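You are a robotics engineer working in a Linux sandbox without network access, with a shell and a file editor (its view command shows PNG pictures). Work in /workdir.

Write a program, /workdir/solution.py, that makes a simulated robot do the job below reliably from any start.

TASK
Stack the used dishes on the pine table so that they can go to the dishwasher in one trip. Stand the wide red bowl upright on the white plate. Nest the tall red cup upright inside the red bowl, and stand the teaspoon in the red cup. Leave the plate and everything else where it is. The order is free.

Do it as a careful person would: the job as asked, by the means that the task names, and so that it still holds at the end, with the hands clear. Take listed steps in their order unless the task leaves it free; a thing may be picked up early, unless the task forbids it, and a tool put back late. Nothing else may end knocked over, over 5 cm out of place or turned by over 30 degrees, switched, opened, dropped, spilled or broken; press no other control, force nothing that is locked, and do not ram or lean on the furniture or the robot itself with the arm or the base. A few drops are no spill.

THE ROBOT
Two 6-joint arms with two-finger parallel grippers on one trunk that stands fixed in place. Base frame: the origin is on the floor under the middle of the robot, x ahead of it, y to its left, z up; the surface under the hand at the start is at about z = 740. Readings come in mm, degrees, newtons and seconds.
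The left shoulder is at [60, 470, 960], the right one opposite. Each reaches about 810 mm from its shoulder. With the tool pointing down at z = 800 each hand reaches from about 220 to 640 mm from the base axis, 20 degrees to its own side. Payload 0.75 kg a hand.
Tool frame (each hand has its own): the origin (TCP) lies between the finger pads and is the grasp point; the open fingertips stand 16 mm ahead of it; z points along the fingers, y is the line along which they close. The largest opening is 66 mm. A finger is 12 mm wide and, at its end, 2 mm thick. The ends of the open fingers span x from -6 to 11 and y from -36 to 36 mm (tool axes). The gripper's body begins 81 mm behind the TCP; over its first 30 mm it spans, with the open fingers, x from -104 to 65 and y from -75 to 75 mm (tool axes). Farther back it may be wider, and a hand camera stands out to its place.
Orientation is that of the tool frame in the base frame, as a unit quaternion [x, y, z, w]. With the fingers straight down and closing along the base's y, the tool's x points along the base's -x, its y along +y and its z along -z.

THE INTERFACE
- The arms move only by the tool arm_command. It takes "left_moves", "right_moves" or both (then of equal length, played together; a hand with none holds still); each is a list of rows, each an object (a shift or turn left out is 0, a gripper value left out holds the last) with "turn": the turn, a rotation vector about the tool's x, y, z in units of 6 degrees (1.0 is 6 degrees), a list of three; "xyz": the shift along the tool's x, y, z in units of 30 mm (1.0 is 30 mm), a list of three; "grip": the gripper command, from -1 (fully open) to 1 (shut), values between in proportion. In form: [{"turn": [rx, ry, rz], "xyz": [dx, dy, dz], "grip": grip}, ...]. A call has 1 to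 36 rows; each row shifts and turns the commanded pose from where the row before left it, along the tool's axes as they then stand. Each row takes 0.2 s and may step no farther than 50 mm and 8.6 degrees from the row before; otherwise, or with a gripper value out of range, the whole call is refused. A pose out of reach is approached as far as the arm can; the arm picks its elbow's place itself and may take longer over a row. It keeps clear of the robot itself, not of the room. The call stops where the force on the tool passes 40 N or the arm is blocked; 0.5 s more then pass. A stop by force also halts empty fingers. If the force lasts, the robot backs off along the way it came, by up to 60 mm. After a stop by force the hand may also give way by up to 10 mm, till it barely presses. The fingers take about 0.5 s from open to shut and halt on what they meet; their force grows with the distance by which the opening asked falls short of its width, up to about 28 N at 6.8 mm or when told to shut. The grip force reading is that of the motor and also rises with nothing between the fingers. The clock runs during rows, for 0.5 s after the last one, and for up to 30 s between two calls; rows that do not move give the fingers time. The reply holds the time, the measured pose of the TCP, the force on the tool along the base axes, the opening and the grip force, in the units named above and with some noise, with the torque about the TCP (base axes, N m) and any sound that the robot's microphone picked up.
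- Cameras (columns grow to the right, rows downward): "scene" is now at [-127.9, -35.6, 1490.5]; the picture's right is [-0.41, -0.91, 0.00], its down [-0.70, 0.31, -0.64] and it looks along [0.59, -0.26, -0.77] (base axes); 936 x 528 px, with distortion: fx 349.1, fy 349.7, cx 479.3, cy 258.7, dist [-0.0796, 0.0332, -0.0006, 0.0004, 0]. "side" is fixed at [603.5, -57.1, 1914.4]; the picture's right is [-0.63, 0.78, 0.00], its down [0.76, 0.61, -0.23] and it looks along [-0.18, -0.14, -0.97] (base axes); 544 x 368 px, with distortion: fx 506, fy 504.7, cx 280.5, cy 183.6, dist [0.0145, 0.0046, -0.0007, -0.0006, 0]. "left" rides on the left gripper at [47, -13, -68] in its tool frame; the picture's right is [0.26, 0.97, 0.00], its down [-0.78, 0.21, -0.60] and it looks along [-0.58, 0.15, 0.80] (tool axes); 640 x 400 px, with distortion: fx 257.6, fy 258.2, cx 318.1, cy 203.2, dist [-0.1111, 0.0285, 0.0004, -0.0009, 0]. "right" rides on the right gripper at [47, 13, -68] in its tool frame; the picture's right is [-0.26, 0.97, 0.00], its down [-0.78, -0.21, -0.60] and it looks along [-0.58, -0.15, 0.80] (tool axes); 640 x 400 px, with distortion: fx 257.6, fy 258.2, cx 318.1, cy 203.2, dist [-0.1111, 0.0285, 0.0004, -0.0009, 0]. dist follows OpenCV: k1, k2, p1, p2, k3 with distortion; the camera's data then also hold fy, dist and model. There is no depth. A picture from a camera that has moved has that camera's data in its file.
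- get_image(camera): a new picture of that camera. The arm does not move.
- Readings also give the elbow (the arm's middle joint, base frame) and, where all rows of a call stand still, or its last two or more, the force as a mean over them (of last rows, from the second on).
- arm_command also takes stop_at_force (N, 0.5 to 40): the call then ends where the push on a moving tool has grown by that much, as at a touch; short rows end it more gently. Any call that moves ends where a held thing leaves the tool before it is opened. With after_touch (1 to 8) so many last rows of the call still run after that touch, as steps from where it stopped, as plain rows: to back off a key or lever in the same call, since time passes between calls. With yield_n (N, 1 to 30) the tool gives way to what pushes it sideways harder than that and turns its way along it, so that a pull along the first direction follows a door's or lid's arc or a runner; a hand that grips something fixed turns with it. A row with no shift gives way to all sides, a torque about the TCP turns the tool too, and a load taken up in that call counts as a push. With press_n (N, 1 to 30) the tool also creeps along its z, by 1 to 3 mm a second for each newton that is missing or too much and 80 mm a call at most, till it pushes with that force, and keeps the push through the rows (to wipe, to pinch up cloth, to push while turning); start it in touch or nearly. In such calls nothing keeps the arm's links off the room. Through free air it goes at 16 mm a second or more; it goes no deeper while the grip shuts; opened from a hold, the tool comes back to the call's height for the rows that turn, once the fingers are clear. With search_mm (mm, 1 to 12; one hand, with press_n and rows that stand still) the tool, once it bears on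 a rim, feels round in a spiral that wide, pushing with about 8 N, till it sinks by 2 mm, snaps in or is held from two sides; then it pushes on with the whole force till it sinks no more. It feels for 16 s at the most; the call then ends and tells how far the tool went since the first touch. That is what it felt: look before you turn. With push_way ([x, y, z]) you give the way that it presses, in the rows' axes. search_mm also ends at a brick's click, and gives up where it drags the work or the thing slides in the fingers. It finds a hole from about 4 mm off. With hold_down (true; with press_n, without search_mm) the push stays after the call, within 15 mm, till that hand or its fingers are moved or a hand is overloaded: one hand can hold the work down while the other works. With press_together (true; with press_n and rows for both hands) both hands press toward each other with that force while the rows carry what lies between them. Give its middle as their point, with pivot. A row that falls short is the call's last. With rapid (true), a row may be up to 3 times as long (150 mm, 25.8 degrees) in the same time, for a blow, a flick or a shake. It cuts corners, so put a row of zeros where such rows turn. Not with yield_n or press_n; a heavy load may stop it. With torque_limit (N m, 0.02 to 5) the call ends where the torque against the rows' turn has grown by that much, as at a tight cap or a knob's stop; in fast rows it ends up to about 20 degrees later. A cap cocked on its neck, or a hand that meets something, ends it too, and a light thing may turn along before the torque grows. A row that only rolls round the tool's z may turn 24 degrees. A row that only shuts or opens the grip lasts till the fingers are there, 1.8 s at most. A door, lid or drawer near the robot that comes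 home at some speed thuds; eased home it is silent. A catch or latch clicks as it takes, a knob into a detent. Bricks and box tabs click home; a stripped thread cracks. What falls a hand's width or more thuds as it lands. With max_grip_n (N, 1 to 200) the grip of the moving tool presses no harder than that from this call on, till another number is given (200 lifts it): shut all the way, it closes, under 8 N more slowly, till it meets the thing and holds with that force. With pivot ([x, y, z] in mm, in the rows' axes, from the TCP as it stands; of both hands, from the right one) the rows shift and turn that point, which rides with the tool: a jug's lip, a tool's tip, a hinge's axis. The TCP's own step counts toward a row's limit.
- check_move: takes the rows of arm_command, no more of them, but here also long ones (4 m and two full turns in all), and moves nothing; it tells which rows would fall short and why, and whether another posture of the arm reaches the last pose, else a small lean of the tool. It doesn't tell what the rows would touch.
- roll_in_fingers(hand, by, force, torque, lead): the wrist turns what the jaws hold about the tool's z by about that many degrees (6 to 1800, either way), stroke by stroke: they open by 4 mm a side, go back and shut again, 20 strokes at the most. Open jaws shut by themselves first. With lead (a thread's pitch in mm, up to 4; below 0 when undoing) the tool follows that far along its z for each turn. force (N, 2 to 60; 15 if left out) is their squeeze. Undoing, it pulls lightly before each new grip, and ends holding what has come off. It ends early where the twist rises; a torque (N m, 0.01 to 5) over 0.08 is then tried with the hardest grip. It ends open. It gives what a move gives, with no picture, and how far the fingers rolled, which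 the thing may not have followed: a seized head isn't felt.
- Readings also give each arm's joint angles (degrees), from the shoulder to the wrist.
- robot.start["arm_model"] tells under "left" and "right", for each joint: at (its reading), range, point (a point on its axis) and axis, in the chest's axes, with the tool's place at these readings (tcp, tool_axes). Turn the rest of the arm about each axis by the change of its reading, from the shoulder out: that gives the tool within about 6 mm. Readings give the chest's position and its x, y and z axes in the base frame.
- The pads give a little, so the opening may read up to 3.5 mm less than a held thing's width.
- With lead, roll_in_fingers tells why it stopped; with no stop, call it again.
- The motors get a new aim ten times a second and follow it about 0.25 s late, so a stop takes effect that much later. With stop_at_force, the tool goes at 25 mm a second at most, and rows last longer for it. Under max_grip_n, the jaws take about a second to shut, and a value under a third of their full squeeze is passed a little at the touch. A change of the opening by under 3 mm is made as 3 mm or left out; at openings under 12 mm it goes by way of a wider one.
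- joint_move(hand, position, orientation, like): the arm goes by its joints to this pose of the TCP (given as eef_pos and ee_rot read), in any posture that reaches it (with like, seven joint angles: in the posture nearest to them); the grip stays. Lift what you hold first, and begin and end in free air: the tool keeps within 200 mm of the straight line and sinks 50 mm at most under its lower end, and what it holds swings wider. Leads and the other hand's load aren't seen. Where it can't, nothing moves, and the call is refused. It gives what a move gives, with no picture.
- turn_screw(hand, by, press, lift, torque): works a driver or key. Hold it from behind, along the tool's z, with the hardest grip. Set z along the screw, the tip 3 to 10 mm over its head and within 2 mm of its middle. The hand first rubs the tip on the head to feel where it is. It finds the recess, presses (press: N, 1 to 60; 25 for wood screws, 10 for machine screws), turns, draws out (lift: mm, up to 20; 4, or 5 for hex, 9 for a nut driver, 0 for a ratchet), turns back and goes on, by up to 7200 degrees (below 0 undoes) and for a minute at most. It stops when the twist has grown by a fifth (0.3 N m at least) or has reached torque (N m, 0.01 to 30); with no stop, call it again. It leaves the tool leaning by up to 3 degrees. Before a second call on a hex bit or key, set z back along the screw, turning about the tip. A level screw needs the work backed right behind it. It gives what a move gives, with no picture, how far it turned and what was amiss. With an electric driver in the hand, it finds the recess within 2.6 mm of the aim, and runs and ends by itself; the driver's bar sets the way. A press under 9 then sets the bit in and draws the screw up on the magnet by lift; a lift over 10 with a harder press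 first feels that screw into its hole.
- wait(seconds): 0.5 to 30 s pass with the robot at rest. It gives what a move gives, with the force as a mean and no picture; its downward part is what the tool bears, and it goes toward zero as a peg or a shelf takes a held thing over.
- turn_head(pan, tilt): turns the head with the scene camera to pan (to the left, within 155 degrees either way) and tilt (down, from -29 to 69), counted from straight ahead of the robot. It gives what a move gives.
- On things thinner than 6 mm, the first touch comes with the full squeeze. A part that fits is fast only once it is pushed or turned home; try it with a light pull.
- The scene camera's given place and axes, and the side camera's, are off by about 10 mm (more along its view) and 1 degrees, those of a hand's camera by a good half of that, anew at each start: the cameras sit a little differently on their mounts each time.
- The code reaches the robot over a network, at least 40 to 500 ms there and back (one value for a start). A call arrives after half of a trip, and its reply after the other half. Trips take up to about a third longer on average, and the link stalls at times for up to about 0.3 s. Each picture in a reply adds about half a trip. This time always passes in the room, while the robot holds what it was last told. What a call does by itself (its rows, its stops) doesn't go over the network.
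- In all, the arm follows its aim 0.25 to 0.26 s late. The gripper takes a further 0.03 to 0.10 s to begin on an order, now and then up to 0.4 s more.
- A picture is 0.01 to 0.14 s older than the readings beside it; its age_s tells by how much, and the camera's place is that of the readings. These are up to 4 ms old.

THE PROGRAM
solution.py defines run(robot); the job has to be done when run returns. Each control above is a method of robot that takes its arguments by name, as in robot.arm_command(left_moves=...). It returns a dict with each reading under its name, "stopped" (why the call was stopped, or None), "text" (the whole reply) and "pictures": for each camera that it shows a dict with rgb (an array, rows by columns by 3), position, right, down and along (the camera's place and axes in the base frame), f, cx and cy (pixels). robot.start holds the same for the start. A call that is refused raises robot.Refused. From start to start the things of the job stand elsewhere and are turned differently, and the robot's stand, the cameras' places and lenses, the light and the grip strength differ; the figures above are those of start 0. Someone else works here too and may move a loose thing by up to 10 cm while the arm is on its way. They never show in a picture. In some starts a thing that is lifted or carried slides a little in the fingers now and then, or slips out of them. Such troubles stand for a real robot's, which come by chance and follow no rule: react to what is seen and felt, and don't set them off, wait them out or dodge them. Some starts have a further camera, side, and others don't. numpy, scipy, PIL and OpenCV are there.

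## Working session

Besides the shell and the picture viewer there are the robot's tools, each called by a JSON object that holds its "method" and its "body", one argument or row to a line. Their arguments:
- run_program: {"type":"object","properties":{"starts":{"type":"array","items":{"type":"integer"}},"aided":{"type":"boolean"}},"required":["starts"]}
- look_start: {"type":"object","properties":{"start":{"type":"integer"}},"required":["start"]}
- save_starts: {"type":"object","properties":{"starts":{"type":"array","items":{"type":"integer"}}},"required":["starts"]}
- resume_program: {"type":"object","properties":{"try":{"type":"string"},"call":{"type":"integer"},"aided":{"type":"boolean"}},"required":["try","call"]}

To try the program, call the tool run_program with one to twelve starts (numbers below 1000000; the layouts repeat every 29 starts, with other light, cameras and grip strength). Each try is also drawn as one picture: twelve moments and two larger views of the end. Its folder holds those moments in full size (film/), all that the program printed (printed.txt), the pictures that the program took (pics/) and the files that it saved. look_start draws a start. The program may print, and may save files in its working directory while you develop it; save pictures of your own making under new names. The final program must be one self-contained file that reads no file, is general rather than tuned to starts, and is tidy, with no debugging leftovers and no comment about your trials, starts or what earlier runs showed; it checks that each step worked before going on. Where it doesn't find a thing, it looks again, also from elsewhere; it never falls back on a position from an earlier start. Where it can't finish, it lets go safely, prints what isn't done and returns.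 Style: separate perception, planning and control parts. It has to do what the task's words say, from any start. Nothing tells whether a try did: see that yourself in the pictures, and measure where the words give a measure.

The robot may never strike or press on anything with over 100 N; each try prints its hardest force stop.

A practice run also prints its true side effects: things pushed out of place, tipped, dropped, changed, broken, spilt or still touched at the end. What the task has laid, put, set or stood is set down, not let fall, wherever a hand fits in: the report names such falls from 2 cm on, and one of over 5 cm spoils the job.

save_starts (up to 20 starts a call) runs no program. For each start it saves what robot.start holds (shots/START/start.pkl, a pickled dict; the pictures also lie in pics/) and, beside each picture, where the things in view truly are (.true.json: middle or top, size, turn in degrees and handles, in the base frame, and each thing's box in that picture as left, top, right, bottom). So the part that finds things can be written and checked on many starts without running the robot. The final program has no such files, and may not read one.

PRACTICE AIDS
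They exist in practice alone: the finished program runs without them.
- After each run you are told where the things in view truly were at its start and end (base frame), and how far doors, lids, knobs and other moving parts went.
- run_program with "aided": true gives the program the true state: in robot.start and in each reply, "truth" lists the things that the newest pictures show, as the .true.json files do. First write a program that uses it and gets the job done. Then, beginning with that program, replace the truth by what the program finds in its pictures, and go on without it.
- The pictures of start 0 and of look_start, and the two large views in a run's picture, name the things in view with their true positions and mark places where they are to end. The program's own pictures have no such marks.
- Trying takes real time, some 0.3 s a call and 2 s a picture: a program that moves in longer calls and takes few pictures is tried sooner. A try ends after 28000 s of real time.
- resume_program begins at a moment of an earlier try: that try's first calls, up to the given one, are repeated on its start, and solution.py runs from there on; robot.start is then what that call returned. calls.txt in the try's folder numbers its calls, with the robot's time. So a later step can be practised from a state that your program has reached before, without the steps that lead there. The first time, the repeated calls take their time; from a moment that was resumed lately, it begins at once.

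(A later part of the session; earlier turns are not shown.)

```bash
cd /workdir; cat src/p1_geometry.py
```

```text
"""Stack the dishes: the bowl on the plate, the cup in the bowl, the teaspoon in the cup.

Parts: geometry and models, perception, planning, control, and the job itself.
Units are mm and degrees; poses are 4 x 4 matrices in the base frame.
"""
from dataclasses import dataclass, field, replace
from itertools import product

import cv2
import numpy as np
from scipy.spatial import cKDTree
from scipy.spatial.transform import Rotation

# ======================================================================================
# Geometry and models
# ======================================================================================

X, Y, Z = np.eye(3)
SIDES = ("left", "right")
TABLE_Z = 740.0
PLATFORM_TOP, PLATFORM_FRONT = 833.0, 192.0  # the slab that the arms stand on


class Trouble(Exception):
    """A step did not work; the job looks again and tries anew."""


def other_side(side):
    return SIDES[1 - SIDES.index(side)]


def unit(v):
    return v / np.maximum(np.linalg.norm(v, axis=-1, keepdims=True), 1e-9)


def grid(*axes):
    """All combinations of the values on the axes, one to a row."""
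    return np.stack(np.meshgrid(*axes, indexing="ij"), -1).reshape(-1, len(axes)).astype(float)


def span(half, step):
    return np.arange(-half, half + step / 2, step)


def shift(offset):
    offset = np.asarray(offset, float)
    pose = np.tile(np.eye(4), offset.shape[:-1] + (1, 1))
    pose[..., :3, 3] = offset
    return pose


def spin(rotvec):
    """The pose that turns by a rotation vector."""
    rotvec = np.asarray(rotvec, float)
    pose = shift(np.zeros(rotvec.shape))
    matrices = Rotation.from_rotvec(np.nan_to_num(rotvec).reshape(-1, 3), degrees=True).as_matrix()
    pose[..., :3, :3] = matrices.reshape(rotvec.shape + (3,))
    return pose


def turn(axis, angle):
    return spin(np.asarray(angle, float)[..., None] * axis)


def rotvec_of(pose):
    return Rotation.from_matrix(pose[..., :3, :3]).as_rotvec(degrees=True)


def inverse(pose):
    back = shift(np.zeros(pose.shape[:-2] + (3,)))
    back[..., :3, :3] = np.swapaxes(pose[..., :3, :3], -1, -2)
    return back @ shift(-pose[..., :3, 3])


def carry(pose, points):
    """Points (n, 3) given in the frames of the poses, in the base frame."""
    return points @ np.swapaxes(pose[..., :3, :3], -1, -2) + pose[..., None, :3, 3]


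def twist_about(point, twist):
    """The motion that turns by twist[:3] about the point and shifts by twist[3:]."""
    return shift(point + twist[3:]) @ spin(twist[:3]) @ shift(-point)


def blend(start, end, parts):
    """Poses on the straight way from one pose to another."""
    parts = np.asarray(parts, float)[:, None]
    poses = start @ spin(parts * rotvec_of(inverse(start) @ end))
    poses[:, :3, 3] = start[:3, 3] + parts * (end[:3, 3] - start[:3, 3])
    return poses


def resample(rows, marks, at):
    """Interpolate the rows, which belong to the marks, at other marks."""
    return np.stack([np.interp(at, marks, column) for column in np.transpose(rows)], -1)


def angle_between(a, b):
    return np.degrees(np.arccos(np.clip(np.sum(unit(a) * unit(b), -1), -1, 1)))


def as_balls(points, radius=0.0):
    return np.concatenate([points, np.broadcast_to(radius, points.shape[:-1])[..., None]], -1)


def circle(radius, height, count):
    a = np.arange(count) * 2 * np.pi / count
    return np.c_[radius * np.cos(a), radius * np.sin(a), np.full(count, float(height))]


@dataclass(frozen=True)
class Shape:
    """A dish as a thin shell of revolution about z, with its foot at z = 0."""

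    name: str
    colour: str
    heights: tuple
    radii: tuple
    floor_radius: float
    floor_height: float

    @property
    def height(self):
        return self.heights[-1]

    @property
    def rim(self):
        return self.radii[-1]

    def radius(self, z):
        return np.interp(z, self.heights, self.radii)

    def slope(self, z):
        return (self.radius(z + 1) - self.radius(z - 1)) / 2

    def skin(self, scale=1.0):
        """Points spread over the wall."""
        levels = np.linspace(3, self.height - 1, 6)
        return np.concatenate([circle(self.radius(z) * scale, z, 16) for z in levels])

    def distance(self, points):
        """Distance from points in the dish's frame to its wall or floor."""
        z, r = points[..., 2], np.hypot(points[..., 0], points[..., 1])
        beyond = np.maximum(np.maximum(z - self.height, -z), 0)
        wall = np.hypot(beyond, r - self.radius(z) + WALL / 2) - WALL / 2
        floor = np.hypot(np.maximum(r - self.floor_radius, 0),
                         np.maximum(np.maximum(z - self.floor_height, -z), 0))
        return np.minimum(wall, floor)


WALL = 2.5
PLATE = Shape("plate", "white", (0, 7, 20), (60, 70, 99.7), 62, 6.5)
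BOWL = Shape("bowl", "red", (0, 6, 15, 25, 40, 55, 72, 89),
             (28, 29.7, 31.2, 34.2, 40.3, 46.4, 53.9, 63.1), 26.3, 8)
CUP = Shape("cup", "red", (0, 6, 40, 75, 110, 146), (28.4, 31.5, 32.7, 33.5, 34.3, 35.5), 28.4, 7)
SUPPORT = {BOWL: PLATE, CUP: BOWL}
SEAT = {BOWL: 6.5, CUP: 19.0}  # height of a dish's foot over the foot of its support


@dataclass
class Dish:
    """A dish, and how sure its pose is: across (mm), in height (mm) and in tilt (degrees)."""

    shape: Shape
    pose: np.ndarray
    doubt: tuple = (30.0, 0.3, 0.1)

    @property
    def foot(self):
        return self.pose[:3, 3]

    @property
    def tilt(self):
        return angle_between(self.pose[:3, 2], Z)

    def local(self, points):
        return (points - self.foot) @ self.pose[:3, :3]


# The spoon's frame has its origin under the handle's end, x toward its bowl and z up.
# Its cross-sections are: x, half its width, z.
SPOON = np.array([[0, 3.5, 2.5], [10, 4.7, 2], [22, 4.8, 2.3], [50, 3.9, 7.2], [86, 2.4, 13], [96, 4, 11.5],
                  [103, 10, 10.5], [111, 13.6, 10], [119, 14.5, 10], [127, 12.8, 10], [135, 8, 10], [140, 2, 10]])
SPOON_TIP = SPOON[-1] * [1, 0, 1]
SPOON_MIDDLE = np.array([70.0, 0, 0])


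def spoon_points():
    """Points along both edges of the spoon."""
    return np.r_[SPOON, SPOON * [1, -1, 1]]


# The hand in the tool frame. A finger's cross-sections are: z, least x, greatest x, thickness.
FULL_OPENING = 66.0
FINGER = np.array([[16, -1, 9, 2], [0, -4, 13, 7], [-20, -10, 18, 14], [-40, -21, 27, 24],
                   [-60, -28, 28, 27]], float)
FINGER_OUTLINE = np.array([[-6, 0, -14], [-0.7, 0, 16], [8.9, 0, 16], [8.9, 1.6, 16], [16.3, 11, -14]])
PAD_X = 4.0
HAND_BALLS = np.array(
    [[0, y, -88, 27] for y in (-58, -30, 0, 30, 58)]
    + [[50, y, -78, 17] for y in (-13, 13)]
    + [[-88, 0, -113, 32], [-50, 0, -115, 25], [0, 0, -125, 38], [0, 0, -165, 40], [0, 0, -200, 42]],
    float)


def finger_points(opening, step=5.0):
    """Points along the edges of both fingers."""
    z = np.arange(16, -61, -step)
    low, high, thick = (np.interp(-z, -FINGER[:, 0], FINGER[:, k]) for k in (1, 2, 3))
    return np.concatenate([np.c_[x, sign * (opening / 2 + y), z]
                           for x in (low, high) for y in (0 * z, thick) for sign in (-1, 1)])


class Kinematics:
    """A six-joint arm with a roll, pitch, roll wrist. All methods take batches."""

    JOINTS = [0, 1, 3, 4, 5, 6]  # the third of the seven readings is a fixed joint
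    LINK_TO_TOOL = turn(Y, 90)

    def __init__(self, model, chest):
        points, axes = np.array(model["point"]), np.array(model["axis"])
        self.shoulder = points[1] + chest
        upper = points[3] - points[1]
        self.upper = np.linalg.norm(upper)
        self.fore = np.linalg.norm(points[5] - points[3])
        self.hand = np.linalg.norm(model["tcp"] - points[5])
        self.sense = np.sign(axes[0][2])
        self.crank = np.degrees(np.arcsin(unit(upper) @ np.cross(axes[1], Z))) - model["at"][1]
        self.low, self.high = np.array(model["range"])[self.JOINTS].T

    def frames(self, q):
        """The frame after each joint, with x along the link, and last the tool's."""
        waist = shift(self.shoulder) @ turn(Z, self.sense * q[..., 0])
        upper = waist @ turn(Y, q[..., 1] + self.crank - 90)
        fore = upper @ shift(self.upper * X) @ turn(Y, q[..., 2] - self.crank)
        rolled = fore @ shift(self.fore * X) @ turn(X, self.sense * q[..., 3])
        pitched = rolled @ turn(Y, q[..., 4])
        hand = pitched @ turn(X, self.sense * q[..., 5])
        return waist, upper, fore, rolled, pitched, hand, hand @ shift(self.hand * X) @ self.LINK_TO_TOOL

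    def forward(self, q):
        return self.frames(q)[-1]

    def links(self, q):
        """Balls that cover the upper arm and the forearm."""
        _, upper, fore, *_ = self.frames(q)
        parts = np.linspace(0.15, 1, 6)[:, None] * X
        return as_balls(np.concatenate([carry(upper, parts * self.upper), carry(fore, parts * self.fore)], -2), 48.0)

    def twists(self, q, point):
        """For each joint, the turn and the shift of the point that one degree gives (6 x 6)."""
        columns = []
        for frame, axis in zip(self.frames(q), (Z * self.sense, Y, Y, X * self.sense, Y, X * self.sense)):
            axis = frame[:3, :3] @ axis
            columns.append(np.r_[axis, np.radians(np.cross(axis, point - frame[:3, 3]))])
        return np.array(columns).T

    def solve(self, pose):
        """Joint angles for a pose of the tool, elbow up and wrist bent down; NaN out of reach."""
        wrist = pose[..., :3, 3] - self.hand * pose[..., :3, 2] - self.shoulder
        reach = np.linalg.norm(wrist, axis=-1)
        reach = np.where((reach < self.upper + self.fore) & (reach > 100), reach, np.nan)
        waist = np.degrees(np.arctan2(wrist[..., 1], wrist[..., 0]))
        lift = np.arccos((self.upper**2 + reach**2 - self.fore**2) / (2 * self.upper * reach))
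        bend = np.arccos((reach**2 - self.upper**2 - self.fore**2) / (2 * self.upper * self.fore))
        shoulder = 90 - np.degrees(np.arcsin(wrist[..., 2] / reach) + lift) - self.crank
        elbow = np.degrees(bend) + self.crank
        rest = turn(Y, 90 - shoulder - elbow) @ turn(Z, -waist) @ pose @ inverse(self.LINK_TO_TOOL)
        pitch = np.degrees(np.arccos(np.clip(rest[..., 0, 0], -1, 1)))
        roll = np.degrees(np.arctan2(rest[..., 1, 0], -rest[..., 2, 0]))
        twist = np.degrees(np.arctan2(rest[..., 0, 1], rest[..., 0, 2]))
        return np.stack([self.sense * waist, shoulder, elbow, self.sense * roll, pitch, self.sense * twist], -1)



@dataclass
class Scene:
    """What is known to be on the table."""

    dishes: dict = field(default_factory=dict)  # Shape -> Dish
    spoon: np.ndarray = None  # its pose, if it has been found
    clutter: cKDTree = None  # points that fill the other things

    def without(self, *shapes):
        return replace(self, dishes={shape: dish for shape, dish in self.dishes.items() if shape not in shapes})

    def clearance(self, balls):
        """Least distance from balls (..., n, 4) to the platform and the things on the table."""
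        points = np.nan_to_num(balls[..., :3])
        gaps = np.hypot(np.maximum(points[..., 0] - PLATFORM_FRONT, 0), np.maximum(points[..., 2] - PLATFORM_TOP, 0))
        for dish in self.dishes.values():
            gaps = np.minimum(gaps, dish.shape.distance(dish.local(points)))
        if self.clutter is not None:
            gaps = np.minimum(gaps, self.clutter.query(points, distance_upper_bound=100)[0])
        return (gaps - balls[..., 3]).min(-1)
```

```bash
cd /workdir; cat src/p2_perception.py
```

```text
# ======================================================================================
# Perception
# ======================================================================================

def ramp(value, zero, one):
    return np.clip((value - zero) / (one - zero), 0, 1).astype(np.float32)


class View:
    """A picture, its camera, and for each pixel how much it looks like each material."""

    def __init__(self, camera, picture, joints=None):
        self.camera, self.joints = camera, joints
        self.image = np.asarray(picture["rgb"], np.float32)
        self.size = np.array(self.image.shape[1::-1])
        axes = np.array([picture["right"], picture["down"], picture["along"]]).T
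        self.given = shift(picture["position"]) @ spin(Rotation.from_matrix(axes).as_rotvec(degrees=True))
        self.pose = self.given
        self.focus = np.array([picture["f"], picture.get("fy", picture["f"])], float)
        self.centre = np.array([picture["cx"], picture["cy"]], float)
        self.lens = np.array(picture.get("dist", np.zeros(5)), float)
        self.maps = self._materials()
        self.maps["robot"] = self.maps["dark"]

    def _materials(self):
        r, g, b = cv2.GaussianBlur(self.image, (0, 0), 0.7).transpose(2, 0, 1)
        pine = (r > 50) & (g > 0.5 * r) & (g < 0.78 * r) & (b < 0.5 * r)
        level = 110.0
        if pine.sum() > 2000:  # the table top sets the white balance and the exposure
            g = g * 0.65 / np.median(g[pine] / r[pine])
            b = b * 0.34 / np.median(b[pine] / r[pine])
            level = np.median(r[pine])
        green, blue, light = (g + 3) / (r + 4), b / (r + 4), r / level
        pink = ramp((g - b) / np.maximum(r - b, 1), 0.22, 0.1) * ramp(green, 0.75, 0.6) * ramp(light, 0.7, 1)
        red = np.maximum(ramp(green, 0.56, 0.36), pink) * ramp(r - g, 6, 14)
        return {
            "red": red,
            "tone": np.dstack([np.log(light + 0.1), 2.5 * np.minimum(blue, 1), ramp(blue, 0.4, 0.7) * (1 - red)]).astype(np.float32),
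            "white": ramp(b / level, 0.55, 1.05) * ramp(blue, 0.6, 0.75) * (1 - red),
            "dark": ramp(light, 0.8, 0.6) * ramp(green, 0.5, 0.6) * ramp(blue, 0.45, 0.6),
            "wood": ramp(green, 0.46, 0.54) * ramp(green, 0.9, 0.82) * ramp(blue, 0.7, 0.55) * (1 - red),
        }

    @property
    def eye(self):
        return self.pose[:3, 3]

    def project(self, points):
        return self.pixels((points - self.eye) @ self.pose[:3, :3])

    def pixels(self, points):
        """Pixels of points in the camera's frame; what lies behind it lands far outside."""
        depth = np.maximum(points[..., 2], 1e-3)
        x, y = np.clip(points[..., 0] / depth, -3, 3), np.clip(points[..., 1] / depth, -3, 3)
        k1, k2, p1, p2, k3 = self.lens
        r2 = np.minimum(x * x + y * y, 4)
        gain = 1 + r2 * (k1 + r2 * (k2 + r2 * k3))
        bent = np.stack([x * gain + 2 * p1 * x * y + p2 * (r2 + 2 * x * x),
                         y * gain + p1 * (r2 + 2 * y * y) + 2 * p2 * x * y], -1)
        return bent * self.focus + self.centre

    def onto_plane(self, pixels, height):
        """Where the rays through the pixels meet a level plane."""
        matrix = np.array([[self.focus[0], 0, self.centre[0]], [0, self.focus[1], self.centre[1]], [0, 0, 1]])
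        flat = cv2.undistortPoints(np.asarray(pixels, float).reshape(-1, 1, 2), matrix, self.lens)[:, 0]
        rays = np.c_[flat, np.ones(len(flat))] @ self.pose[:3, :3].T
        return self.eye + rays * ((height - self.eye[2]) / np.minimum(rays[:, 2:], -1e-3))

    def shows(self, pixels, border=3):
        return ((pixels > border) & (pixels < self.size - 1 - border)).all(-1)

    def mark_robot(self, balls, solids=()):
        """Note which pixels the robot may cover, given as balls and as the corners of convex solids."""
        mask = np.zeros(self.image.shape[:2], np.uint8)
        depths = (balls[:, :3] - self.eye) @ self.pose[:3, 2]
        for pixel, depth, radius in zip(self.project(balls[:, :3]), depths, balls[:, 3]):
            if depth > 1.5 * radius:
                cv2.circle(mask, tuple(pixel.astype(int)), int(self.focus[0] * radius / depth), 1, -1)
        for corners in solids:
            cv2.fillConvexPoly(mask, cv2.convexHull(self.project(corners).astype(np.int32)), 1)
        self.maps["robot"] = np.maximum(self.maps["dark"], cv2.dilate(mask, np.ones((5, 5))))

    def silhouette(self, dish, grow=0):
        """Mask of the pixels that a dish covers."""
        mask = np.zeros(self.image.shape[:2], np.uint8)
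        rings = [self.project(carry(dish.pose, circle(r + grow, z, 32)))
                 for z, r in zip(dish.shape.heights, dish.shape.radii)]
        for pair in zip(rings, rings[1:]):
            cv2.fillConvexPoly(mask, cv2.convexHull(np.round(np.concatenate(pair)).astype(np.int32)), 1)
        return mask


def sample(layer, pixels):
    """Bilinear look-up at pixels of any shape; zero outside the picture."""
    flat = pixels.reshape(-1, 2).astype(np.float32)
    padded = np.zeros((-(-max(len(flat), 1) // 1024) * 1024, 2), np.float32)
    padded[:len(flat)] = flat
    values = cv2.remap(layer, padded.reshape(-1, 1024, 2), None, cv2.INTER_LINEAR)
    return values.reshape((len(padded),) + layer.shape[2:])[:len(flat)].reshape(pixels.shape[:-1] + layer.shape[2:])


def climb(score, start, steps, rounds=3):
    """Maximise score(rows of parameters) on ever finer grids round the start."""
    best, steps = np.array(start, float), np.array(steps, float)
    offsets = grid(*[span(2, 1)] * len(best))
    offsets = offsets[np.argsort(np.abs(offsets).sum(1), kind="stable")]
    for _ in range(rounds):
        trials = best + offsets * steps
        scores = score(trials)
        best, steps = trials[np.argmax(scores)], steps / 2
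    return best, scores.max()


def find_mount(view, tool, opening):
    """How far a hand camera sits from its given place, in its own axes, judged by the fingertips."""
    parts = np.linspace(0.1, 0.9, 12)[:, None]
    points, tangents = [], []
    for sign, k in product((1, -1), (0, 1, 3)):
        a, b = (FINGER_OUTLINE[k:k + 2] + opening / 2 * Y) * [1, sign, 1]
        points.append(a + parts * (b - a))
        tangents.append(0 * parts + 0.1 * sign * unit(b - a))
    points, tangents = np.concatenate(points), np.concatenate(tangents)
    seen, ahead = (carry(inverse(view.given) @ tool, p) for p in (points, points + tangents))
    normals = unit(view.pixels(ahead) - view.pixels(seen))[:, ::-1] * [1, -1]

    def contrast(blur):
        shade = np.log(cv2.GaussianBlur(view.image[..., 0], (0, 0), blur) + 10)

        def score(shifts):
            pixels = view.pixels(seen - shifts[:, None])
            outer, inner = (sample(shade, pixels + sign * 1.5 * blur * normals) for sign in (1, -1))
            return np.tanh((outer - inner) / 0.8).mean(-1)
        return score

    shifts = grid(span(14, 2), span(14, 2), span(22, 2))
    return climb(contrast(1.0), shifts[np.argmax(contrast(2.2)(shifts))], [1, 1, 1], 4)


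# ---- Dishes: a coarse search by colour, then a fit of their outlines -----------------

def hidden(shape, eye, points, hollow=False):
    """Which points a dish hides from the eye, all in the dish's frame."""
    way = points[:, None] + unit(eye - points)[:, None] * (1.5 + 260 * np.linspace(0, 1, 40) ** 2)[:, None]
    level = (way[..., 2] > 0) & (way[..., 2] < shape.height)
    outside = np.hypot(way[..., 0], way[..., 1]) - shape.radius(way[..., 2])
    within = (level & (outside < -0.7)).any(1)
    return within & (level & (outside > -WALL)).any(1) if hollow else within


def outline(shape, eye):
    """Points on a dish's outline and inner floor edge, their tangents, and which are of the floor."""
    points = [circle(shape.rim, shape.height, 90)]
    if shape.colour == "white":
        return points[0], np.cross(Z, points[0]), np.zeros(90, bool)
    points.append(circle(shape.radii[0], 0, 44))
    tangents = [np.cross(Z, ring) for ring in points]
    z = np.arange(2.0, shape.height - 1, 4)
    cosine = (shape.radius(z) + shape.slope(z) * (eye[2] - z)) / max(np.hypot(*eye[:2]), 1e-3)
    z, cosine = z[np.abs(cosine) < 0.97], cosine[np.abs(cosine) < 0.97]
    for sign in (-1, 1):
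        a = np.arctan2(eye[1], eye[0]) + sign * np.arccos(cosine)
        points.append(np.c_[shape.radius(z) * np.cos(a), shape.radius(z) * np.sin(a), z])
        tangents.append(np.c_[shape.slope(z) * np.cos(a), shape.slope(z) * np.sin(a), np.ones(len(z))])
    points, tangents = np.concatenate(points), np.concatenate(tangents)
    keep = ~hidden(shape, eye, points)
    for behind in (8, 25, 90):  # an edge in front of the same dish has too little contrast
        keep &= ~hidden(shape, eye, points + behind * unit(points - eye))
    floor = circle(shape.floor_radius, shape.floor_height, 44)
    floor = floor[~hidden(shape, eye, floor, hollow=True)]
    return (np.r_[points[keep], floor], np.r_[tangents[keep], np.cross(Z, floor)],
            np.arange(keep.sum() + len(floor)) >= keep.sum())


@dataclass
class Edges:
    """Outline points of a dish, with the edge pixels and normals that were found for them."""

    points: np.ndarray
    pixels: np.ndarray
    normals: np.ndarray
    expected: int  # how many outline points were in clear view


def find_edges(view, dish, others, reach):
    """Look for a dish's edges up to reach pixels to both sides of where they should be."""
    points, tangents, floor = outline(dish.shape, dish.local(view.eye))
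    world = carry(dish.pose, points)
    keep = view.shows(view.project(world)) & ~(floor & (reach > 4))
    for other in others:
        if other.shape is not PLATE:
            keep &= ~hidden(other.shape, other.local(view.eye), other.local(world), hollow=True)
    points, tangents, floor = points[keep], tangents[keep], floor[keep]
    pixels = view.project(world[keep])
    along = unit(view.project(carry(dish.pose, points + 0.1 * unit(tangents))) - pixels)
    normals = along[:, ::-1] * [1, -1]
    outward = view.project(carry(dish.pose, points * [1.01, 1.01, 1])) - pixels
    normals *= np.sign(np.sum(normals * outward, 1))[:, None]

    offsets = span(reach + 2.5, 0.5)
    line = pixels[:, None] + normals[:, None] * offsets[:, None]
    colours, member, dark = (sample(layer, line) for layer in
                             (view.image, view.maps[dish.shape.colour], view.maps["dark"]))
    shade = np.log(colours[..., 0] + 8)
    step = np.where(floor[:, None], np.tanh((shade[:, 8:-2] - shade[:, 2:-8]) / 0.4), member[:, :-10] - member[:, 10:])
    best = np.argmax(step - 0.2 * np.abs(offsets[5:-5]) / reach, 1)
    rows, window = np.arange(len(points))[:, None], best[:, None] + np.arange(11)
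    near = colours[rows, window]
    profile = np.einsum("ijk,ik->ij", near, near[:, -2:].mean(1) - near[:, :2].mean(1))
    weights = np.maximum(np.diff(profile), 0) ** 2
    offset = offsets[best + 5] + weights @ span(2.25, 0.5) / (weights.sum(1) + 1e-9)
    found = pixels + normals * offset[:, None]
    good = (step[rows[:, 0], best] > 0.5) & (floor | (dark[rows, window].max(1) < 0.5)) & view.shows(found)

    covered = sample(view.maps["robot"], line).max(1) >= 0.5
    for other in others:
        if other.shape.colour == dish.shape.colour:
            covered |= sample(view.silhouette(other, 2).astype(np.float32), pixels) > 0.5
    return Edges(points[good], found[good], normals[good], int(np.sum(good | ~(covered | floor))))


def evidence(view, shape, others, blur=0.0):
    """Per pixel: 1 where it has the dish's colour, 0 where something may hide it, else -1."""
    layer = 2 * view.maps[shape.colour] - 1
    layer = np.where(layer < 0, layer * (1 - view.maps["robot"]), layer)
    if shape is PLATE:
        layer *= 1 - view.maps["red"]
    for other in others:
        if other.shape.colour == shape.colour:
            layer *= 1 - view.silhouette(other, 2)
    return cv2.GaussianBlur(layer, (0, 0), blur) if blur else layer


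def likeness(view, layer, shape, poses):
    """How well a dish in each of the poses agrees with the evidence; 1 is a full match."""
    def mean(values, points, judge=lambda v: v):
        seen = carry(inverse(view.pose) @ poses, points)
        return judge(sample(values, view.pixels(seen))).mean(-1)

    def strict(v):
        return np.where(v < 0, 2.5 * v, v)

    if shape is not PLATE:
        return mean(layer, shape.skin(0.93), strict)
    face = np.r_[circle(0.93 * shape.rim, shape.height, 32), circle(0.6 * shape.rim, shape.floor_height, 12)]
    halo = circle(1.15 * shape.rim, shape.height, 32)
    return np.minimum(mean(layer, face, strict), 2 * mean(view.maps["wood"], halo)) \
        - 0.5 * mean(view.maps["white"], halo)


class Rig:
    """Estimates where the hands and the cameras truly are, from pictures of the dishes.

    The state holds the scene camera's twist, and for each arm its joint offsets, the shift
    of its base and the twist of its camera on the mount. It is refined with every good look.
    """

    ARM_SPREAD = [1, 0.8, 1, 2.5, 2.5, 4] + [4] * 3 + [0.6] * 3 + [7] * 3
    SPREAD = np.array([1.2] * 3 + [14] * 3 + ARM_SPREAD * 2)
    VIEW_SPREAD = {"scene": [0.05] * 3 + [0.7] * 3, "left": [0.3] * 3 + [1.5] * 3, "right": [0.3] * 3 + [1.5] * 3}

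    def __init__(self, kinematics):
        self.kinematics = kinematics
        self.state = np.zeros(len(self.SPREAD))
        self.information = np.diag(1 / self.SPREAD**2)

    @staticmethod
    def _slots(side):
        first = 6 + 15 * SIDES.index(side)
        return slice(first, first + 6), slice(first + 6, first + 9), slice(first + 9, first + 15)

    def hand_pose(self, side, joints):
        offsets, base, _ = self._slots(side)
        return shift(self.state[base]) @ self.kinematics[side].forward(joints + self.state[offsets])

    def joints_for(self, side, pose):
        offsets, base, _ = self._slots(side)
        return self.kinematics[side].solve(shift(-self.state[base]) @ pose) - self.state[offsets]

    def learn_mount(self, side, displacement):
        """Take in a direct measurement of a hand camera's shift, given in the camera's axes."""
        rows = np.zeros((3, len(self.state)))
        rows[:, self._slots(side)[2]] = np.c_[[[0, 1.6, 0], [-1.6, 0, 0], [0, 0, 0]], np.eye(3)]
        self.information = self.information + rows.T @ rows
        self.state = self.state + np.linalg.solve(self.information, rows.T @ (displacement - rows @ self.state))

    def place(self, view, state=None):
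        """Set a view's camera pose. Returns how its twist depends on the state."""
        state = self.state if state is None else state
        pose, slopes, mount = view.given, np.zeros((6, len(state))), slice(0, 6)
        if view.camera in SIDES:
            arm = self.kinematics[view.camera]
            offsets, base, mount = self._slots(view.camera)
            pose = shift(state[base]) @ arm.forward(view.joints + state[offsets]) \
                @ inverse(arm.forward(view.joints)) @ pose
            slopes[:, offsets] = arm.twists(view.joints + state[offsets], pose[:3, 3])
            slopes[3:, base] = np.eye(3)
        view.pose = pose @ shift(state[mount][3:]) @ spin(state[mount][:3])
        slopes[:, mount] = np.kron(np.eye(2), pose[:3, :3])
        return slopes

    def aim(self, view, dishes):
        """The turn of a not yet calibrated camera that brings the dishes onto their colours."""
        self.place(view)
        layers = [evidence(view, dish.shape, [], 2.0) for dish in dishes]

        def score(turns):
            back = shift(view.eye) @ spin(-turns) @ shift(-view.eye)
            return sum(likeness(view, layer, dish.shape, back @ dish.pose) for dish, layer in zip(dishes, layers))

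        turns = grid(*[span(12, 2)] * 3)
        return climb(score, turns[np.argmax(score(turns) - 0.01 * np.linalg.norm(turns, axis=1))], [1] * 3, 2)[0]

    def fit(self, views, dishes, learn=False, turns=None, reaches=(9, 5, 3, 2, 2)):
        """Fit cameras and dishes to the outlines in all views at once.

        Returns the dishes and, for each, the count of outline points that match and the
        count of those that should.
        """
        known = len(self.state)
        first_dish = known + 6 * len(views)
        spread = np.concatenate([self.VIEW_SPREAD[view.camera] for view in views]
                                + [np.array(dish.doubt)[[2, 2, 2, 0, 0, 1]] for dish in dishes])
        prior = np.diag(np.r_[np.zeros(known), 1 / spread**2])
        prior[:known, :known] = self.information
        mean = np.r_[self.state, np.zeros(len(spread))]
        guess = mean.copy()
        for i, view_turn in enumerate(turns or []):
            guess[known + 6 * i:known + 6 * i + 3] = view_turn

        def arrange():
            slopes = []
            for i, view in enumerate(views):
                own = slice(known + 6 * i, known + 6 * i + 6)
                slopes.append(np.zeros((6, len(guess))))
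                slopes[i][:, :known], slopes[i][:, own] = self.place(view, guess[:known]), np.eye(6)
                view.pose = twist_about(view.eye, guess[own]) @ view.pose
            return slopes, [replace(dish, pose=twist_about(dish.foot, twist) @ dish.pose)
                            for dish, twist in zip(dishes, guess[first_dish:].reshape(-1, 6))]

        slopes, fitted = arrange()
        for reach in reaches:
            matches = {(i, j): find_edges(view, dish, fitted[:j] + fitted[j + 1:], reach)
                       for (i, view), (j, dish) in product(enumerate(views), enumerate(fitted))}
            for _ in range(3):
                normal, pull = prior.copy(), prior @ (mean - guess)
                counts = np.zeros((len(dishes), 2))
                for (i, j), edges in matches.items():
                    world = carry(fitted[j].pose, edges.points)
                    pixels = views[i].project(world)
                    error = np.sum((pixels - edges.pixels) * edges.normals, 1)
                    gain = np.stack([np.sum((views[i].project(world + 0.1 * axis) - pixels) * edges.normals, 1)
                                     for axis in (X, Y, Z)], 1) / 0.1
                    rows = -np.c_[np.radians(np.cross(world - views[i].eye, gain)), gain] @ slopes[i]
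                    rows[:, first_dish + 6 * j:first_dish + 6 * j + 6] = \
                        np.c_[np.radians(np.cross(world - fitted[j].foot, gain)), gain]
                    noise = np.hypot(0.15 * reach, 0.4 * np.linalg.norm(gain, axis=1))
                    weight = 0.25 / (noise**2 + error**2 / 4)
                    normal += rows.T @ (rows * weight[:, None])
                    pull -= rows.T @ (error * weight)
                    counts[j] += np.sum(np.abs(error) < 3 * noise), edges.expected
                guess = guess + np.linalg.solve(normal, pull)
                slopes, fitted = arrange()

        surprise = (guess - mean) @ prior @ (guess - mean)
        if learn and counts[:, 0].sum() > 0.75 * counts[:, 1].sum() and surprise < 60:
            self.state = guess[:known]
            self.information = np.linalg.inv(np.linalg.inv(normal)[:known, :known])
        return fitted, counts


def agreement(views, shape, others, poses):
    """The likeness of a dish in each of the poses, summed over the views."""
    return sum(likeness(view, evidence(view, shape, others), shape, poses) for view in views)


def guess_dish(views, shape, found, last):
    """The likeliest place of a dish: where it was, on its support, or anywhere on the table."""
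    poses = shift(grid(np.arange(200, 900, 10), span(650, 10), [TABLE_Z]))
    bonus = np.zeros(len(poses))
    support = found.get(SUPPORT.get(shape))
    if support is not None:
        apart = np.linalg.norm(poses[:, :3, 3] - support.foot, axis=1) > support.shape.rim + shape.radii[0] - 10
        seats = shift(support.foot + grid(span(30, 6), span(30, 6), [SEAT[shape]]))
        poses, bonus = np.r_[poses[apart], seats], np.r_[bonus[apart], np.full(len(seats), 0.05)]
    if last is not None:
        poses, bonus = np.r_[poses, [last.pose]], np.r_[bonus, 0.1]
    scores = agreement(views, shape, list(found.values()), poses) + bonus
    best = poses[np.argmax(scores)]
    if scores.max() < 0.3:
        return None
    return Dish(shape, best) if best[2, 3] < TABLE_Z + 2 else Dish(shape, best, (30, 5, 5))


def find_dishes(rig, views, last, held=None):
    """The dishes that the views show, given where they were and which one is in a hand."""
    found = {held.shape: held} if held else {}
    for shape in (PLATE, BOWL, CUP):
        if shape not in found:
            dish = guess_dish(views, shape, found, last.get(shape))
            if dish is not None:
                found[shape] = dish
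    if not found:
        return {}
    fitted, counts = rig.fit(views, list(found.values()), learn=True)
    return {dish.shape: dish for dish, (matched, expected) in zip(fitted, counts) if matched > max(0.6 * expected, 15)}


# ---- The spoon: a thin grey thing that differs from what lies to both sides of it ---

def spoon_likeness(view, poses, margin):
    """How well a spoon in each of the poses agrees with a view; margin (mm) is the slack allowed."""
    x = np.r_[2:96:6, 99:140:5]
    half, z = resample(SPOON[:, 1:], SPOON[:, 0], x).T
    seen = inverse(view.pose) @ poses
    centres = carry(seen, np.c_[x, 0 * x, z])
    pixels = view.pixels(centres)
    along = unit(pixels[..., -1:, :] - pixels[..., :1, :])
    across = along[..., ::-1] * [1, -1]
    scale = view.focus[0] / np.maximum(centres[..., 2:], 1)
    width = np.abs(np.sum((view.pixels(carry(seen, np.c_[x, half, z])) - pixels) * across, -1, keepdims=True))
    width = np.maximum(width, 0.3 * half[:, None] * scale)
    slack = margin * scale + 1.5
    outer = [sample(view.maps["tone"], pixels + sign * (width + slack) * across) for sign in (-1, 1)]
    inner = [sample(view.maps["tone"], pixels + sign * 0.6 * width * across) for sign in (-1, 1)]

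    def differs(a, b):
        return a[..., 2] * np.tanh(np.linalg.norm(a[..., :2] - b[..., :2], axis=-1))

    score = sum(np.minimum(differs(a, outer[0]), differs(a, outer[1])) for a in inner) / 2
    ends = sum(differs(inner[0][..., k, :], sample(view.maps["tone"], pixels[..., k, :]
                                                   + sign * (slack + 2 * scale)[..., k, :] * along[..., 0, :]))
               for k, sign in ((0, -1), (-1, 1)))
    return (np.sum(score * view.shows(pixels, 6), -1) + 1.5 * ends) / (len(x) + 3)


def lying_spoon(rows):
    """Poses of a spoon on the table, from the place of its middle and its heading."""
    rows = np.asarray(rows, float)
    return shift(rows * [1, 1, 0] + TABLE_Z * Z) @ turn(Z, rows[..., 2]) @ shift(-SPOON_MIDDLE)


def refine_spoon(views, pose, reach=8.0):
    """The best pose of a spoon that lies on the table near the given one, and its likeness."""
    start = np.r_[carry(pose, SPOON_MIDDLE[None])[0, :2], np.degrees(np.arctan2(pose[1, 0], pose[0, 0]))]
    for margin, step, rounds in ((3.0, reach / 2, 2), (1.0, 1.0, 2)):
        start, score = climb(lambda rows: sum(spoon_likeness(view, lying_spoon(rows), margin) for view in views),
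                             start, [step] * 3, rounds)
    return lying_spoon(start), score


def find_spoon(views):
    """The pose of the spoon on the table and its likeness, trying every grey spot as its bowl."""
    cells = grid(np.arange(170, 900, 4), span(650, 4), [TABLE_Z + 10]).reshape(183, -1, 3)
    spots = []
    for view in views:
        pixels = view.project(cells)
        grey, wood = sample(view.maps["tone"], pixels)[..., 2], sample(view.maps["wood"], pixels)
        spot = cv2.GaussianBlur(grey, (0, 0), 2) - cv2.GaussianBlur(grey, (0, 0), 6)
        spot *= (spot == cv2.dilate(spot, np.ones((9, 9)))) & (cv2.blur(wood, (25, 25)) > 0.3)
        spots += list(cells.reshape(-1, 3)[np.argsort(-spot, axis=None)[:10]])
    headings = turn(Z, np.arange(0, 360, 3.0)) @ shift([-118, 0, -10])
    best = None, 0.0
    for view in views:
        poses = (shift(np.array(spots))[:, None] @ headings).reshape(-1, 4, 4)
        scores = spoon_likeness(view, poses, 5.0)
        best = max(best, refine_spoon(views, poses[np.argmax(scores)]), key=lambda found: found[1])
    return best
```

```bash
cd /workdir; cat src/p3_planning.py
```

```text
# ======================================================================================
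# Planning
# ======================================================================================

OPENING = {BOWL: 44.0, CUP: 36.0}
GRIP_DEPTH = {BOWL: 10.0, CUP: 10.0}  # how far the TCP goes below the rim
SPOON_OPENING, SPOON_RELEASE = 26.0, 16.0
SPOON_HOVER = 160.0  # how far above its place in the cup the spoon is checked
APPROACH = 60.0  # how far from a grasp the hand stops to look


def rim_grips(shape):
    """Tool poses, in a dish's frame, that pinch its rim at +x, and how far each leans along the rim."""
    height = shape.height - GRIP_DEPTH[shape]
    wall = shift([shape.radius(height) - WALL / 2, 0, height]) @ turn(Y, 180 + np.degrees(np.arctan(shape.slope(height))))
    flip, lean = grid([-90, 90], span(45, 15)).T
    return wall @ turn(Z, flip) @ turn(Y, lean) @ shift(-PAD_X * X), np.abs(lean)


def rim_standoff(shape, grip):
    """The pose from which the hand slides onto the rim."""
    up_the_wall = unit(np.array([shape.slope(shape.height - GRIP_DEPTH[shape]), 0, 1]))
    return shift(APPROACH * unit(up_the_wall - grip[..., :3, 2])) @ grip


def spoon_grips(hold, leans, rolls=(0,)):
    """Tool poses, in the spoon's frame, that straddle the handle with a fingertip on the table.

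    The pads meet at hold from the handle's end; the tool leans along the handle and rolls round it.
    """
    flip, lean, roll = grid([0, 180], leans, rolls).T
    tool = shift([hold, 0, np.interp(hold, SPOON[:, 0], SPOON[:, 2])]) @ turn(X, roll) @ turn(Y, 180 - lean) \
        @ turn(Z, flip) @ shift([-PAD_X, 0, -FINGER[0, 0]])
    lowest = carry(tool, finger_points(SPOON_OPENING))[..., 2].min(1)
    return turn(X, roll) @ shift((lowest / -np.cos(np.radians(roll)))[:, None] * Z) @ turn(X, -roll) @ tool


END_GRIPS = spoon_grips(18.0, (22.5, 30, 37.5, 45))  # from these the spoon can be lowered into the cup
MIDDLE_GRIPS = spoon_grips(72.0, span(45, 7.5), span(32, 8))  # these only move it on the table


def spoon_in_cup(grip):
    """The pose, in the cup's frame, at which a held spoon is best let go, and how far it then falls."""
    offset, slant, fall = grid(span(12, 4), np.arange(-16, 1, 4), np.arange(4, 41, 2)).T
    poses = shift(np.c_[offset, 0 * fall, CUP.floor_height + fall]) @ turn(Y, 90 + slant) @ shift(-SPOON_TIP)
    spoon = carry(poses, spoon_points())
    wall = CUP.radius(spoon[..., 2]) - WALL - np.hypot(spoon[..., 0], spoon[..., 1])
    hand = CUP.distance(carry(poses @ grip, finger_points(SPOON_RELEASE, 1.5)))
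    room = np.minimum(wall.min(-1) - 2, hand.min(-1))
    best = np.argmax(np.minimum(room, 4) * 20 + 0.3 * room - fall)
    return poses[best], fall[best]


@dataclass
class Transfer:
    """How one hand takes a thing and sets it down. Tool poses are in the thing's frame."""

    side: str
    grip: np.ndarray
    standoff: np.ndarray
    goal: np.ndarray  # the thing's pose at the end
    sweep: np.ndarray  # joint angles that the arm passes on the way
    merit: float


class Planner:
    """Finds grasps, viewpoints and routes that the arms can reach and that touch nothing."""

    EASY_LOW, EASY_HIGH = np.array([-170, -98, 36, -168, 10, -168]), np.array([170, 64, 150, 168, 120, 168])

    def __init__(self, rig):
        self.rig = rig

    def ease(self, joints):
        """By how many degrees joint angles keep within the range where the arm moves well."""
        return np.nan_to_num(np.minimum(joints - self.EASY_LOW, self.EASY_HIGH - joints).min(-1), nan=-99)

    def hull(self, side, joints):
        """Balls that cover an arm with its hand."""
        balls = np.r_[HAND_BALLS, [[0, y, z, 24] for y in (-36, 0, 36) for z in (-5, -45)]]
        hand = as_balls(carry(self.rig.hand_pose(side, joints), balls[:, :3]), balls[:, 3])
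        return np.concatenate([hand, self.rig.kinematics[side].links(joints)], -2)

    def apart(self, side, joints, other_joints):
        """Least distance from an arm to the other one in any of its postures."""
        other = self.hull(other_side(side), np.atleast_2d(other_joints)).reshape(-1, 4)
        balls = np.nan_to_num(self.hull(side, joints))
        distance, nearest = cKDTree(other[:, :3]).query(balls[..., :3])
        return (distance - balls[..., 3] - other[nearest, 3]).min(-1)

    def room(self, side, joints, scene, opening=None, load=None):
        """Clearance of an arm from the table and the scene, with its fingers and load if given."""
        balls = HAND_BALLS if opening is None else np.r_[HAND_BALLS, as_balls(finger_points(opening))]
        balls = balls if load is None else np.r_[balls, as_balls(load)]
        balls = np.concatenate([as_balls(carry(self.rig.hand_pose(side, joints), balls[:, :3]), balls[:, 3]),
                                self.rig.kinematics[side].links(joints)[..., 3:, :]], -2)
        return np.nan_to_num(np.minimum(scene.clearance(balls), (balls[..., 2] - balls[..., 3]).min(-1) - TABLE_Z))

    def merit(self, side, poses, scene, opening, held=None):
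        """How good it is to work at each pose of the tool; below zero it is not possible.

        The fingers may touch the table and the thing that they hold, but nothing else.
        """
        joints = self.rig.joints_for(side, poses)
        merit = np.minimum(self.ease(joints), 25)
        fit = merit > 0
        fingers = scene.without(held).clearance(as_balls(carry(poses[fit], finger_points(opening))))
        merit[fit] = np.minimum(merit[fit], np.minimum(self.room(side, joints[fit], scene) - 8, 2 * (fingers - 3)))
        return merit

    def route(self, side, poses, scene, opening, load=None, other_joints=None, margin=35):
        """Joint angles along the poses, raised where something is in the way; None if there is no way."""
        lifts = np.arange(0, 301, 20.0)
        joints = self.rig.joints_for(side, shift(lifts[:, None, None] * Z) @ poses)
        room = self.room(side, joints, scene, opening, load)
        if other_joints is not None:
            room = np.minimum(room, self.apart(side, joints, other_joints))
        free = (self.ease(joints) > -5) & (room >= margin)
        if not free.any(0).all():
            return None
        covered = np.r_[0, np.cumsum(np.linalg.norm(np.diff(poses[:, :2, 3], axis=0), axis=1))]
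        needed = lifts[np.argmax(free, 0)]
        levels = np.ceil((needed - 0.7 * np.abs(covered[:, None] - covered)).max(1) / 20).astype(int)
        columns = np.arange(len(poses))
        if not free[levels, columns].all():
            return None
        path = np.r_[joints[:levels[0], 0], joints[levels, columns], joints[:levels[-1], -1][::-1]]
        return path if np.abs(np.diff(path, axis=0)).max() < 25 else None

    def travel(self, side, start, end, scene, opening, other_joints=None, load=None):
        """A way from one posture to another, for an empty hand or for one that holds the spoon."""
        for vias, margin in product(([], [self.home(side)]), (35, 15)):
            corners = np.array([start, *vias, end])
            joints = resample(corners, np.linspace(0, 1, len(corners)), np.linspace(0, 1, 41))
            path = self.route(side, self.rig.hand_pose(side, joints), scene, opening, load, other_joints, margin)
            if path is not None:
                return path
        return None

    def carry_route(self, side, start, end, grip, load, scene, other_joints=None):
        """A low way from one pose of a held thing to another; load holds its points."""
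        poses = blend(start, end, np.linspace(0, 1, 31)) @ grip
        return self.route(side, poses, scene, 0, carry(inverse(grip), load), other_joints, margin=22)

    # ---- Looking ---------------------------------------------------------------------

    def looking_at(self, side, target, heading, tilt, roll, distance):
        """Joint angles that put the target in the camera's clear view, just over the fingertips."""
        sign = 1 if side == "right" else -1
        sight = [47, 13 * sign, -68] + np.asarray(distance)[..., None] * unit(np.array([-0.3, -0.12 * sign, 0.95]))
        return self.rig.joints_for(side, shift(target) @ turn(Z, heading) @ turn(Y, 180 - np.asarray(tilt))
                                   @ turn(Z, roll) @ shift(-sight))

    def home(self, side):
        """A posture beside the work, from which the hand's camera sees the table."""
        sign = 1 if side == "right" else -1
        return self.rig.kinematics[side].solve(shift([350, -400 * sign, 1090]) @ turn(Z, 62 * sign) @ turn(Y, 145))

    def viewpoints(self, side, target, distances, scene, other_joints, tilts=(0, 15, 30, 45, 60)):
        """Free postures from which a hand's camera sees the target, and where it then is."""
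        joints = self.looking_at(side, target, *grid(np.arange(0, 360, 20), tilts, span(60, 30), distances).T)
        joints = joints[self.ease(joints) > 10]
        joints = joints[self.room(side, joints, scene, FULL_OPENING) > 80]
        joints = joints[self.apart(side, joints, other_joints) > 60]
        return joints, carry(self.rig.hand_pose(side, joints), np.array([[47, 0, -68]]))[:, 0]

    def unblocked(self, side, joints, eyes, target):
        """How far an arm keeps from the lines of sight to the target; joints or eyes may be many."""
        hull = self.hull(side, joints)[..., None, :]
        sight = eyes[..., None, None, :] + np.linspace(0, 0.9, 20)[:, None] * (target - eyes)[..., None, None, :]
        return (np.linalg.norm(sight - hull[..., :3], axis=-1) - hull[..., 3]).min((-1, -2))

    def lookout(self, side, joints, target, sweep, scene, head, spots):
        """A posture that shows the target from the side, clear of the other arm's sweep and of the head's view."""
        options, eyes = self.viewpoints(side, target, (320, 400, 480, 560), scene, sweep, tilts=(30, 45, 60))
        if not len(options):
            return self.home(side)
        score = (np.minimum(self.unblocked(other_side(side), sweep[-1], eyes, target), 50)
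                 + 0.4 * sum(np.minimum(self.unblocked(side, options, head, spot), 60) for spot in spots)
                 - np.abs(60 - angle_between(eyes - target, Z)) - 0.08 * np.linalg.norm(eyes - target, axis=1)
                 - 0.05 * np.abs(options - joints).sum(1))
        return options[np.argmax(score)]

    # ---- Dishes ----------------------------------------------------------------------

    def dish_transfer(self, dish, goals, scene, sides=SIDES):
        """The best way for one hand to take a dish by its rim and stand it at one of the goals."""
        grips, leans = rim_grips(dish.shape)
        standoffs = rim_standoff(dish.shape, grips)
        spins = turn(Z, np.arange(0, 360, 15.0))
        starts = dish.pose @ spins
        ends = (shift(np.atleast_2d(goals))[:, None] @ spins).reshape(-1, 4, 4)
        swing = np.degrees(np.arccos(np.clip((np.einsum("aij,bij->ab", starts[:, :3, :3], ends[:, :3, :3]) - 1) / 2, -1, 1)))
        rest = scene.without(dish.shape)

        def merits(side, poses, scene):
            return np.min([self.merit(side, poses[:, None] @ tool, scene, OPENING[dish.shape], dish.shape)
                           for tool in (grips, standoffs)], 0)

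        options = []
        for side in sides:
            table = np.minimum(merits(side, starts, scene)[:, None], merits(side, ends, rest)[None])
            score = np.where(table > 0, table - 0.04 * swing[..., None] - 0.2 * leans, -99)
            options += [(score.flat[k], side, *np.unravel_index(k, score.shape))
                        for k in np.argsort(-score, axis=None)[:12] if score.flat[k] > -99]
        for score, side, a, b, g in sorted(options, reverse=True):
            sweep = self.carry_route(side, starts[a], ends[b], grips[g], dish.shape.skin(), rest)
            if sweep is not None:
                return Transfer(side, spins[a] @ grips[g], spins[a] @ standoffs[g], ends[b] @ inverse(spins[a]), sweep, score)
        return None


    # ---- The spoon -------------------------------------------------------------------

    def table_merit(self, side, poses, scene):
        """The merit of tool poses with the fingertips on the table, and of the way down to them."""
        return np.minimum(*(self.merit(side, shift(height * Z) @ poses, scene, SPOON_OPENING) for height in (0, 45)))

    def cup_merit(self, side, grip, scene):
        """Poses at which the spoon may be let go in the cup, and their merits."""
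        inside, fall = spoon_in_cup(grip)
        goals = scene.dishes[CUP].pose @ turn(Z, np.arange(0, 360, 10.0)) @ inside
        merit = np.min([self.merit(side, shift(height * Z) @ goals @ grip, scene, SPOON_RELEASE, CUP)
                        for height in (0, 80, SPOON_HOVER)], 0)
        return goals, np.where(merit > 0, np.minimum(merit, 15) - 0.7 * fall, -99)

    def _first_free(self, options, scene, hover):
        """The best of the options (merit, side, grip, goal) for which the spoon can be carried."""
        for merit, side, grip, goal in sorted(options, key=lambda option: -option[0])[:20]:
            start, above, end = self.rig.joints_for(side, np.array([scene.spoon, shift(hover * Z) @ goal, goal]) @ grip)
            sweep = self.travel(side, start, above, scene, SPOON_RELEASE, load=carry(inverse(grip), spoon_points()))
            if sweep is not None:
                return Transfer(side, grip, shift(45 * Z) @ grip, goal, np.r_[sweep, [end]], merit)
        return None

    def _swing(self, side, start, ends):
        joints = self.rig.joints_for(side, np.r_[[start], ends])
        return np.nan_to_num(np.abs(joints[1:] - joints[0]).sum(1))

    def spoon_transfer(self, scene):
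        """The best way for one hand to take the spoon from the table into the cup."""
        options = []
        for side in SIDES:
            for grip, pick in zip(END_GRIPS, self.table_merit(side, scene.spoon @ END_GRIPS, scene)):
                if pick > 2:
                    goals, merits = self.cup_merit(side, grip, scene)
                    scores = min(pick, 15) + merits - 0.02 * self._swing(side, scene.spoon @ grip, goals @ grip)
                    options += [(scores[k], side, grip, goals[k]) for k in np.argsort(-scores)[:3] if merits[k] > -99]
        return self._first_free(options, scene, SPOON_HOVER)

    def spoon_relocation(self, scene, spots):
        """A way to lay the spoon at one of the free spots so that it can then be taken into the cup."""
        goals = lying_spoon(np.concatenate([np.c_[spots[:, :2], np.full(len(spots), heading)]
                                            for heading in range(0, 360, 20)]))
        goals = goals[scene.clearance(as_balls(carry(goals, spoon_points()))) > 35]
        onward = np.full(len(goals), -99.0)
        for side, grip in product(SIDES, END_GRIPS):
            pick = self.table_merit(side, goals @ grip, scene)
            onward = np.maximum(onward, np.where(pick > 8, np.minimum(pick, 18) + self.cup_merit(side, grip, scene)[1].max(), -99))
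        goals, onward = goals[onward > -50], onward[onward > -50]
        options = []
        for side in SIDES:
            rolls = np.abs(90 - angle_between(MIDDLE_GRIPS[:, :3, 1], Z))
            picks = self.table_merit(side, scene.spoon @ MIDDLE_GRIPS, scene)
            picks = np.where(picks > 0, np.minimum(picks, 15) - 0.6 * rolls - 0.1 * angle_between(MIDDLE_GRIPS[:, :3, 2], -Z), -99)
            for g in [g for g in np.argsort(-picks)[:4] if picks[g] > -99]:
                grip = MIDDLE_GRIPS[g]
                merits = self.table_merit(side, goals @ grip, scene)
                scores = picks[g] + np.minimum(merits, 15) + onward - 0.02 * self._swing(side, scene.spoon @ grip, goals @ grip)
                options += [(scores[k], side, grip, goals[k]) for k in np.argsort(-scores)[:5] if merits[k] > 0]
        return self._first_free(options, scene, 45)
```

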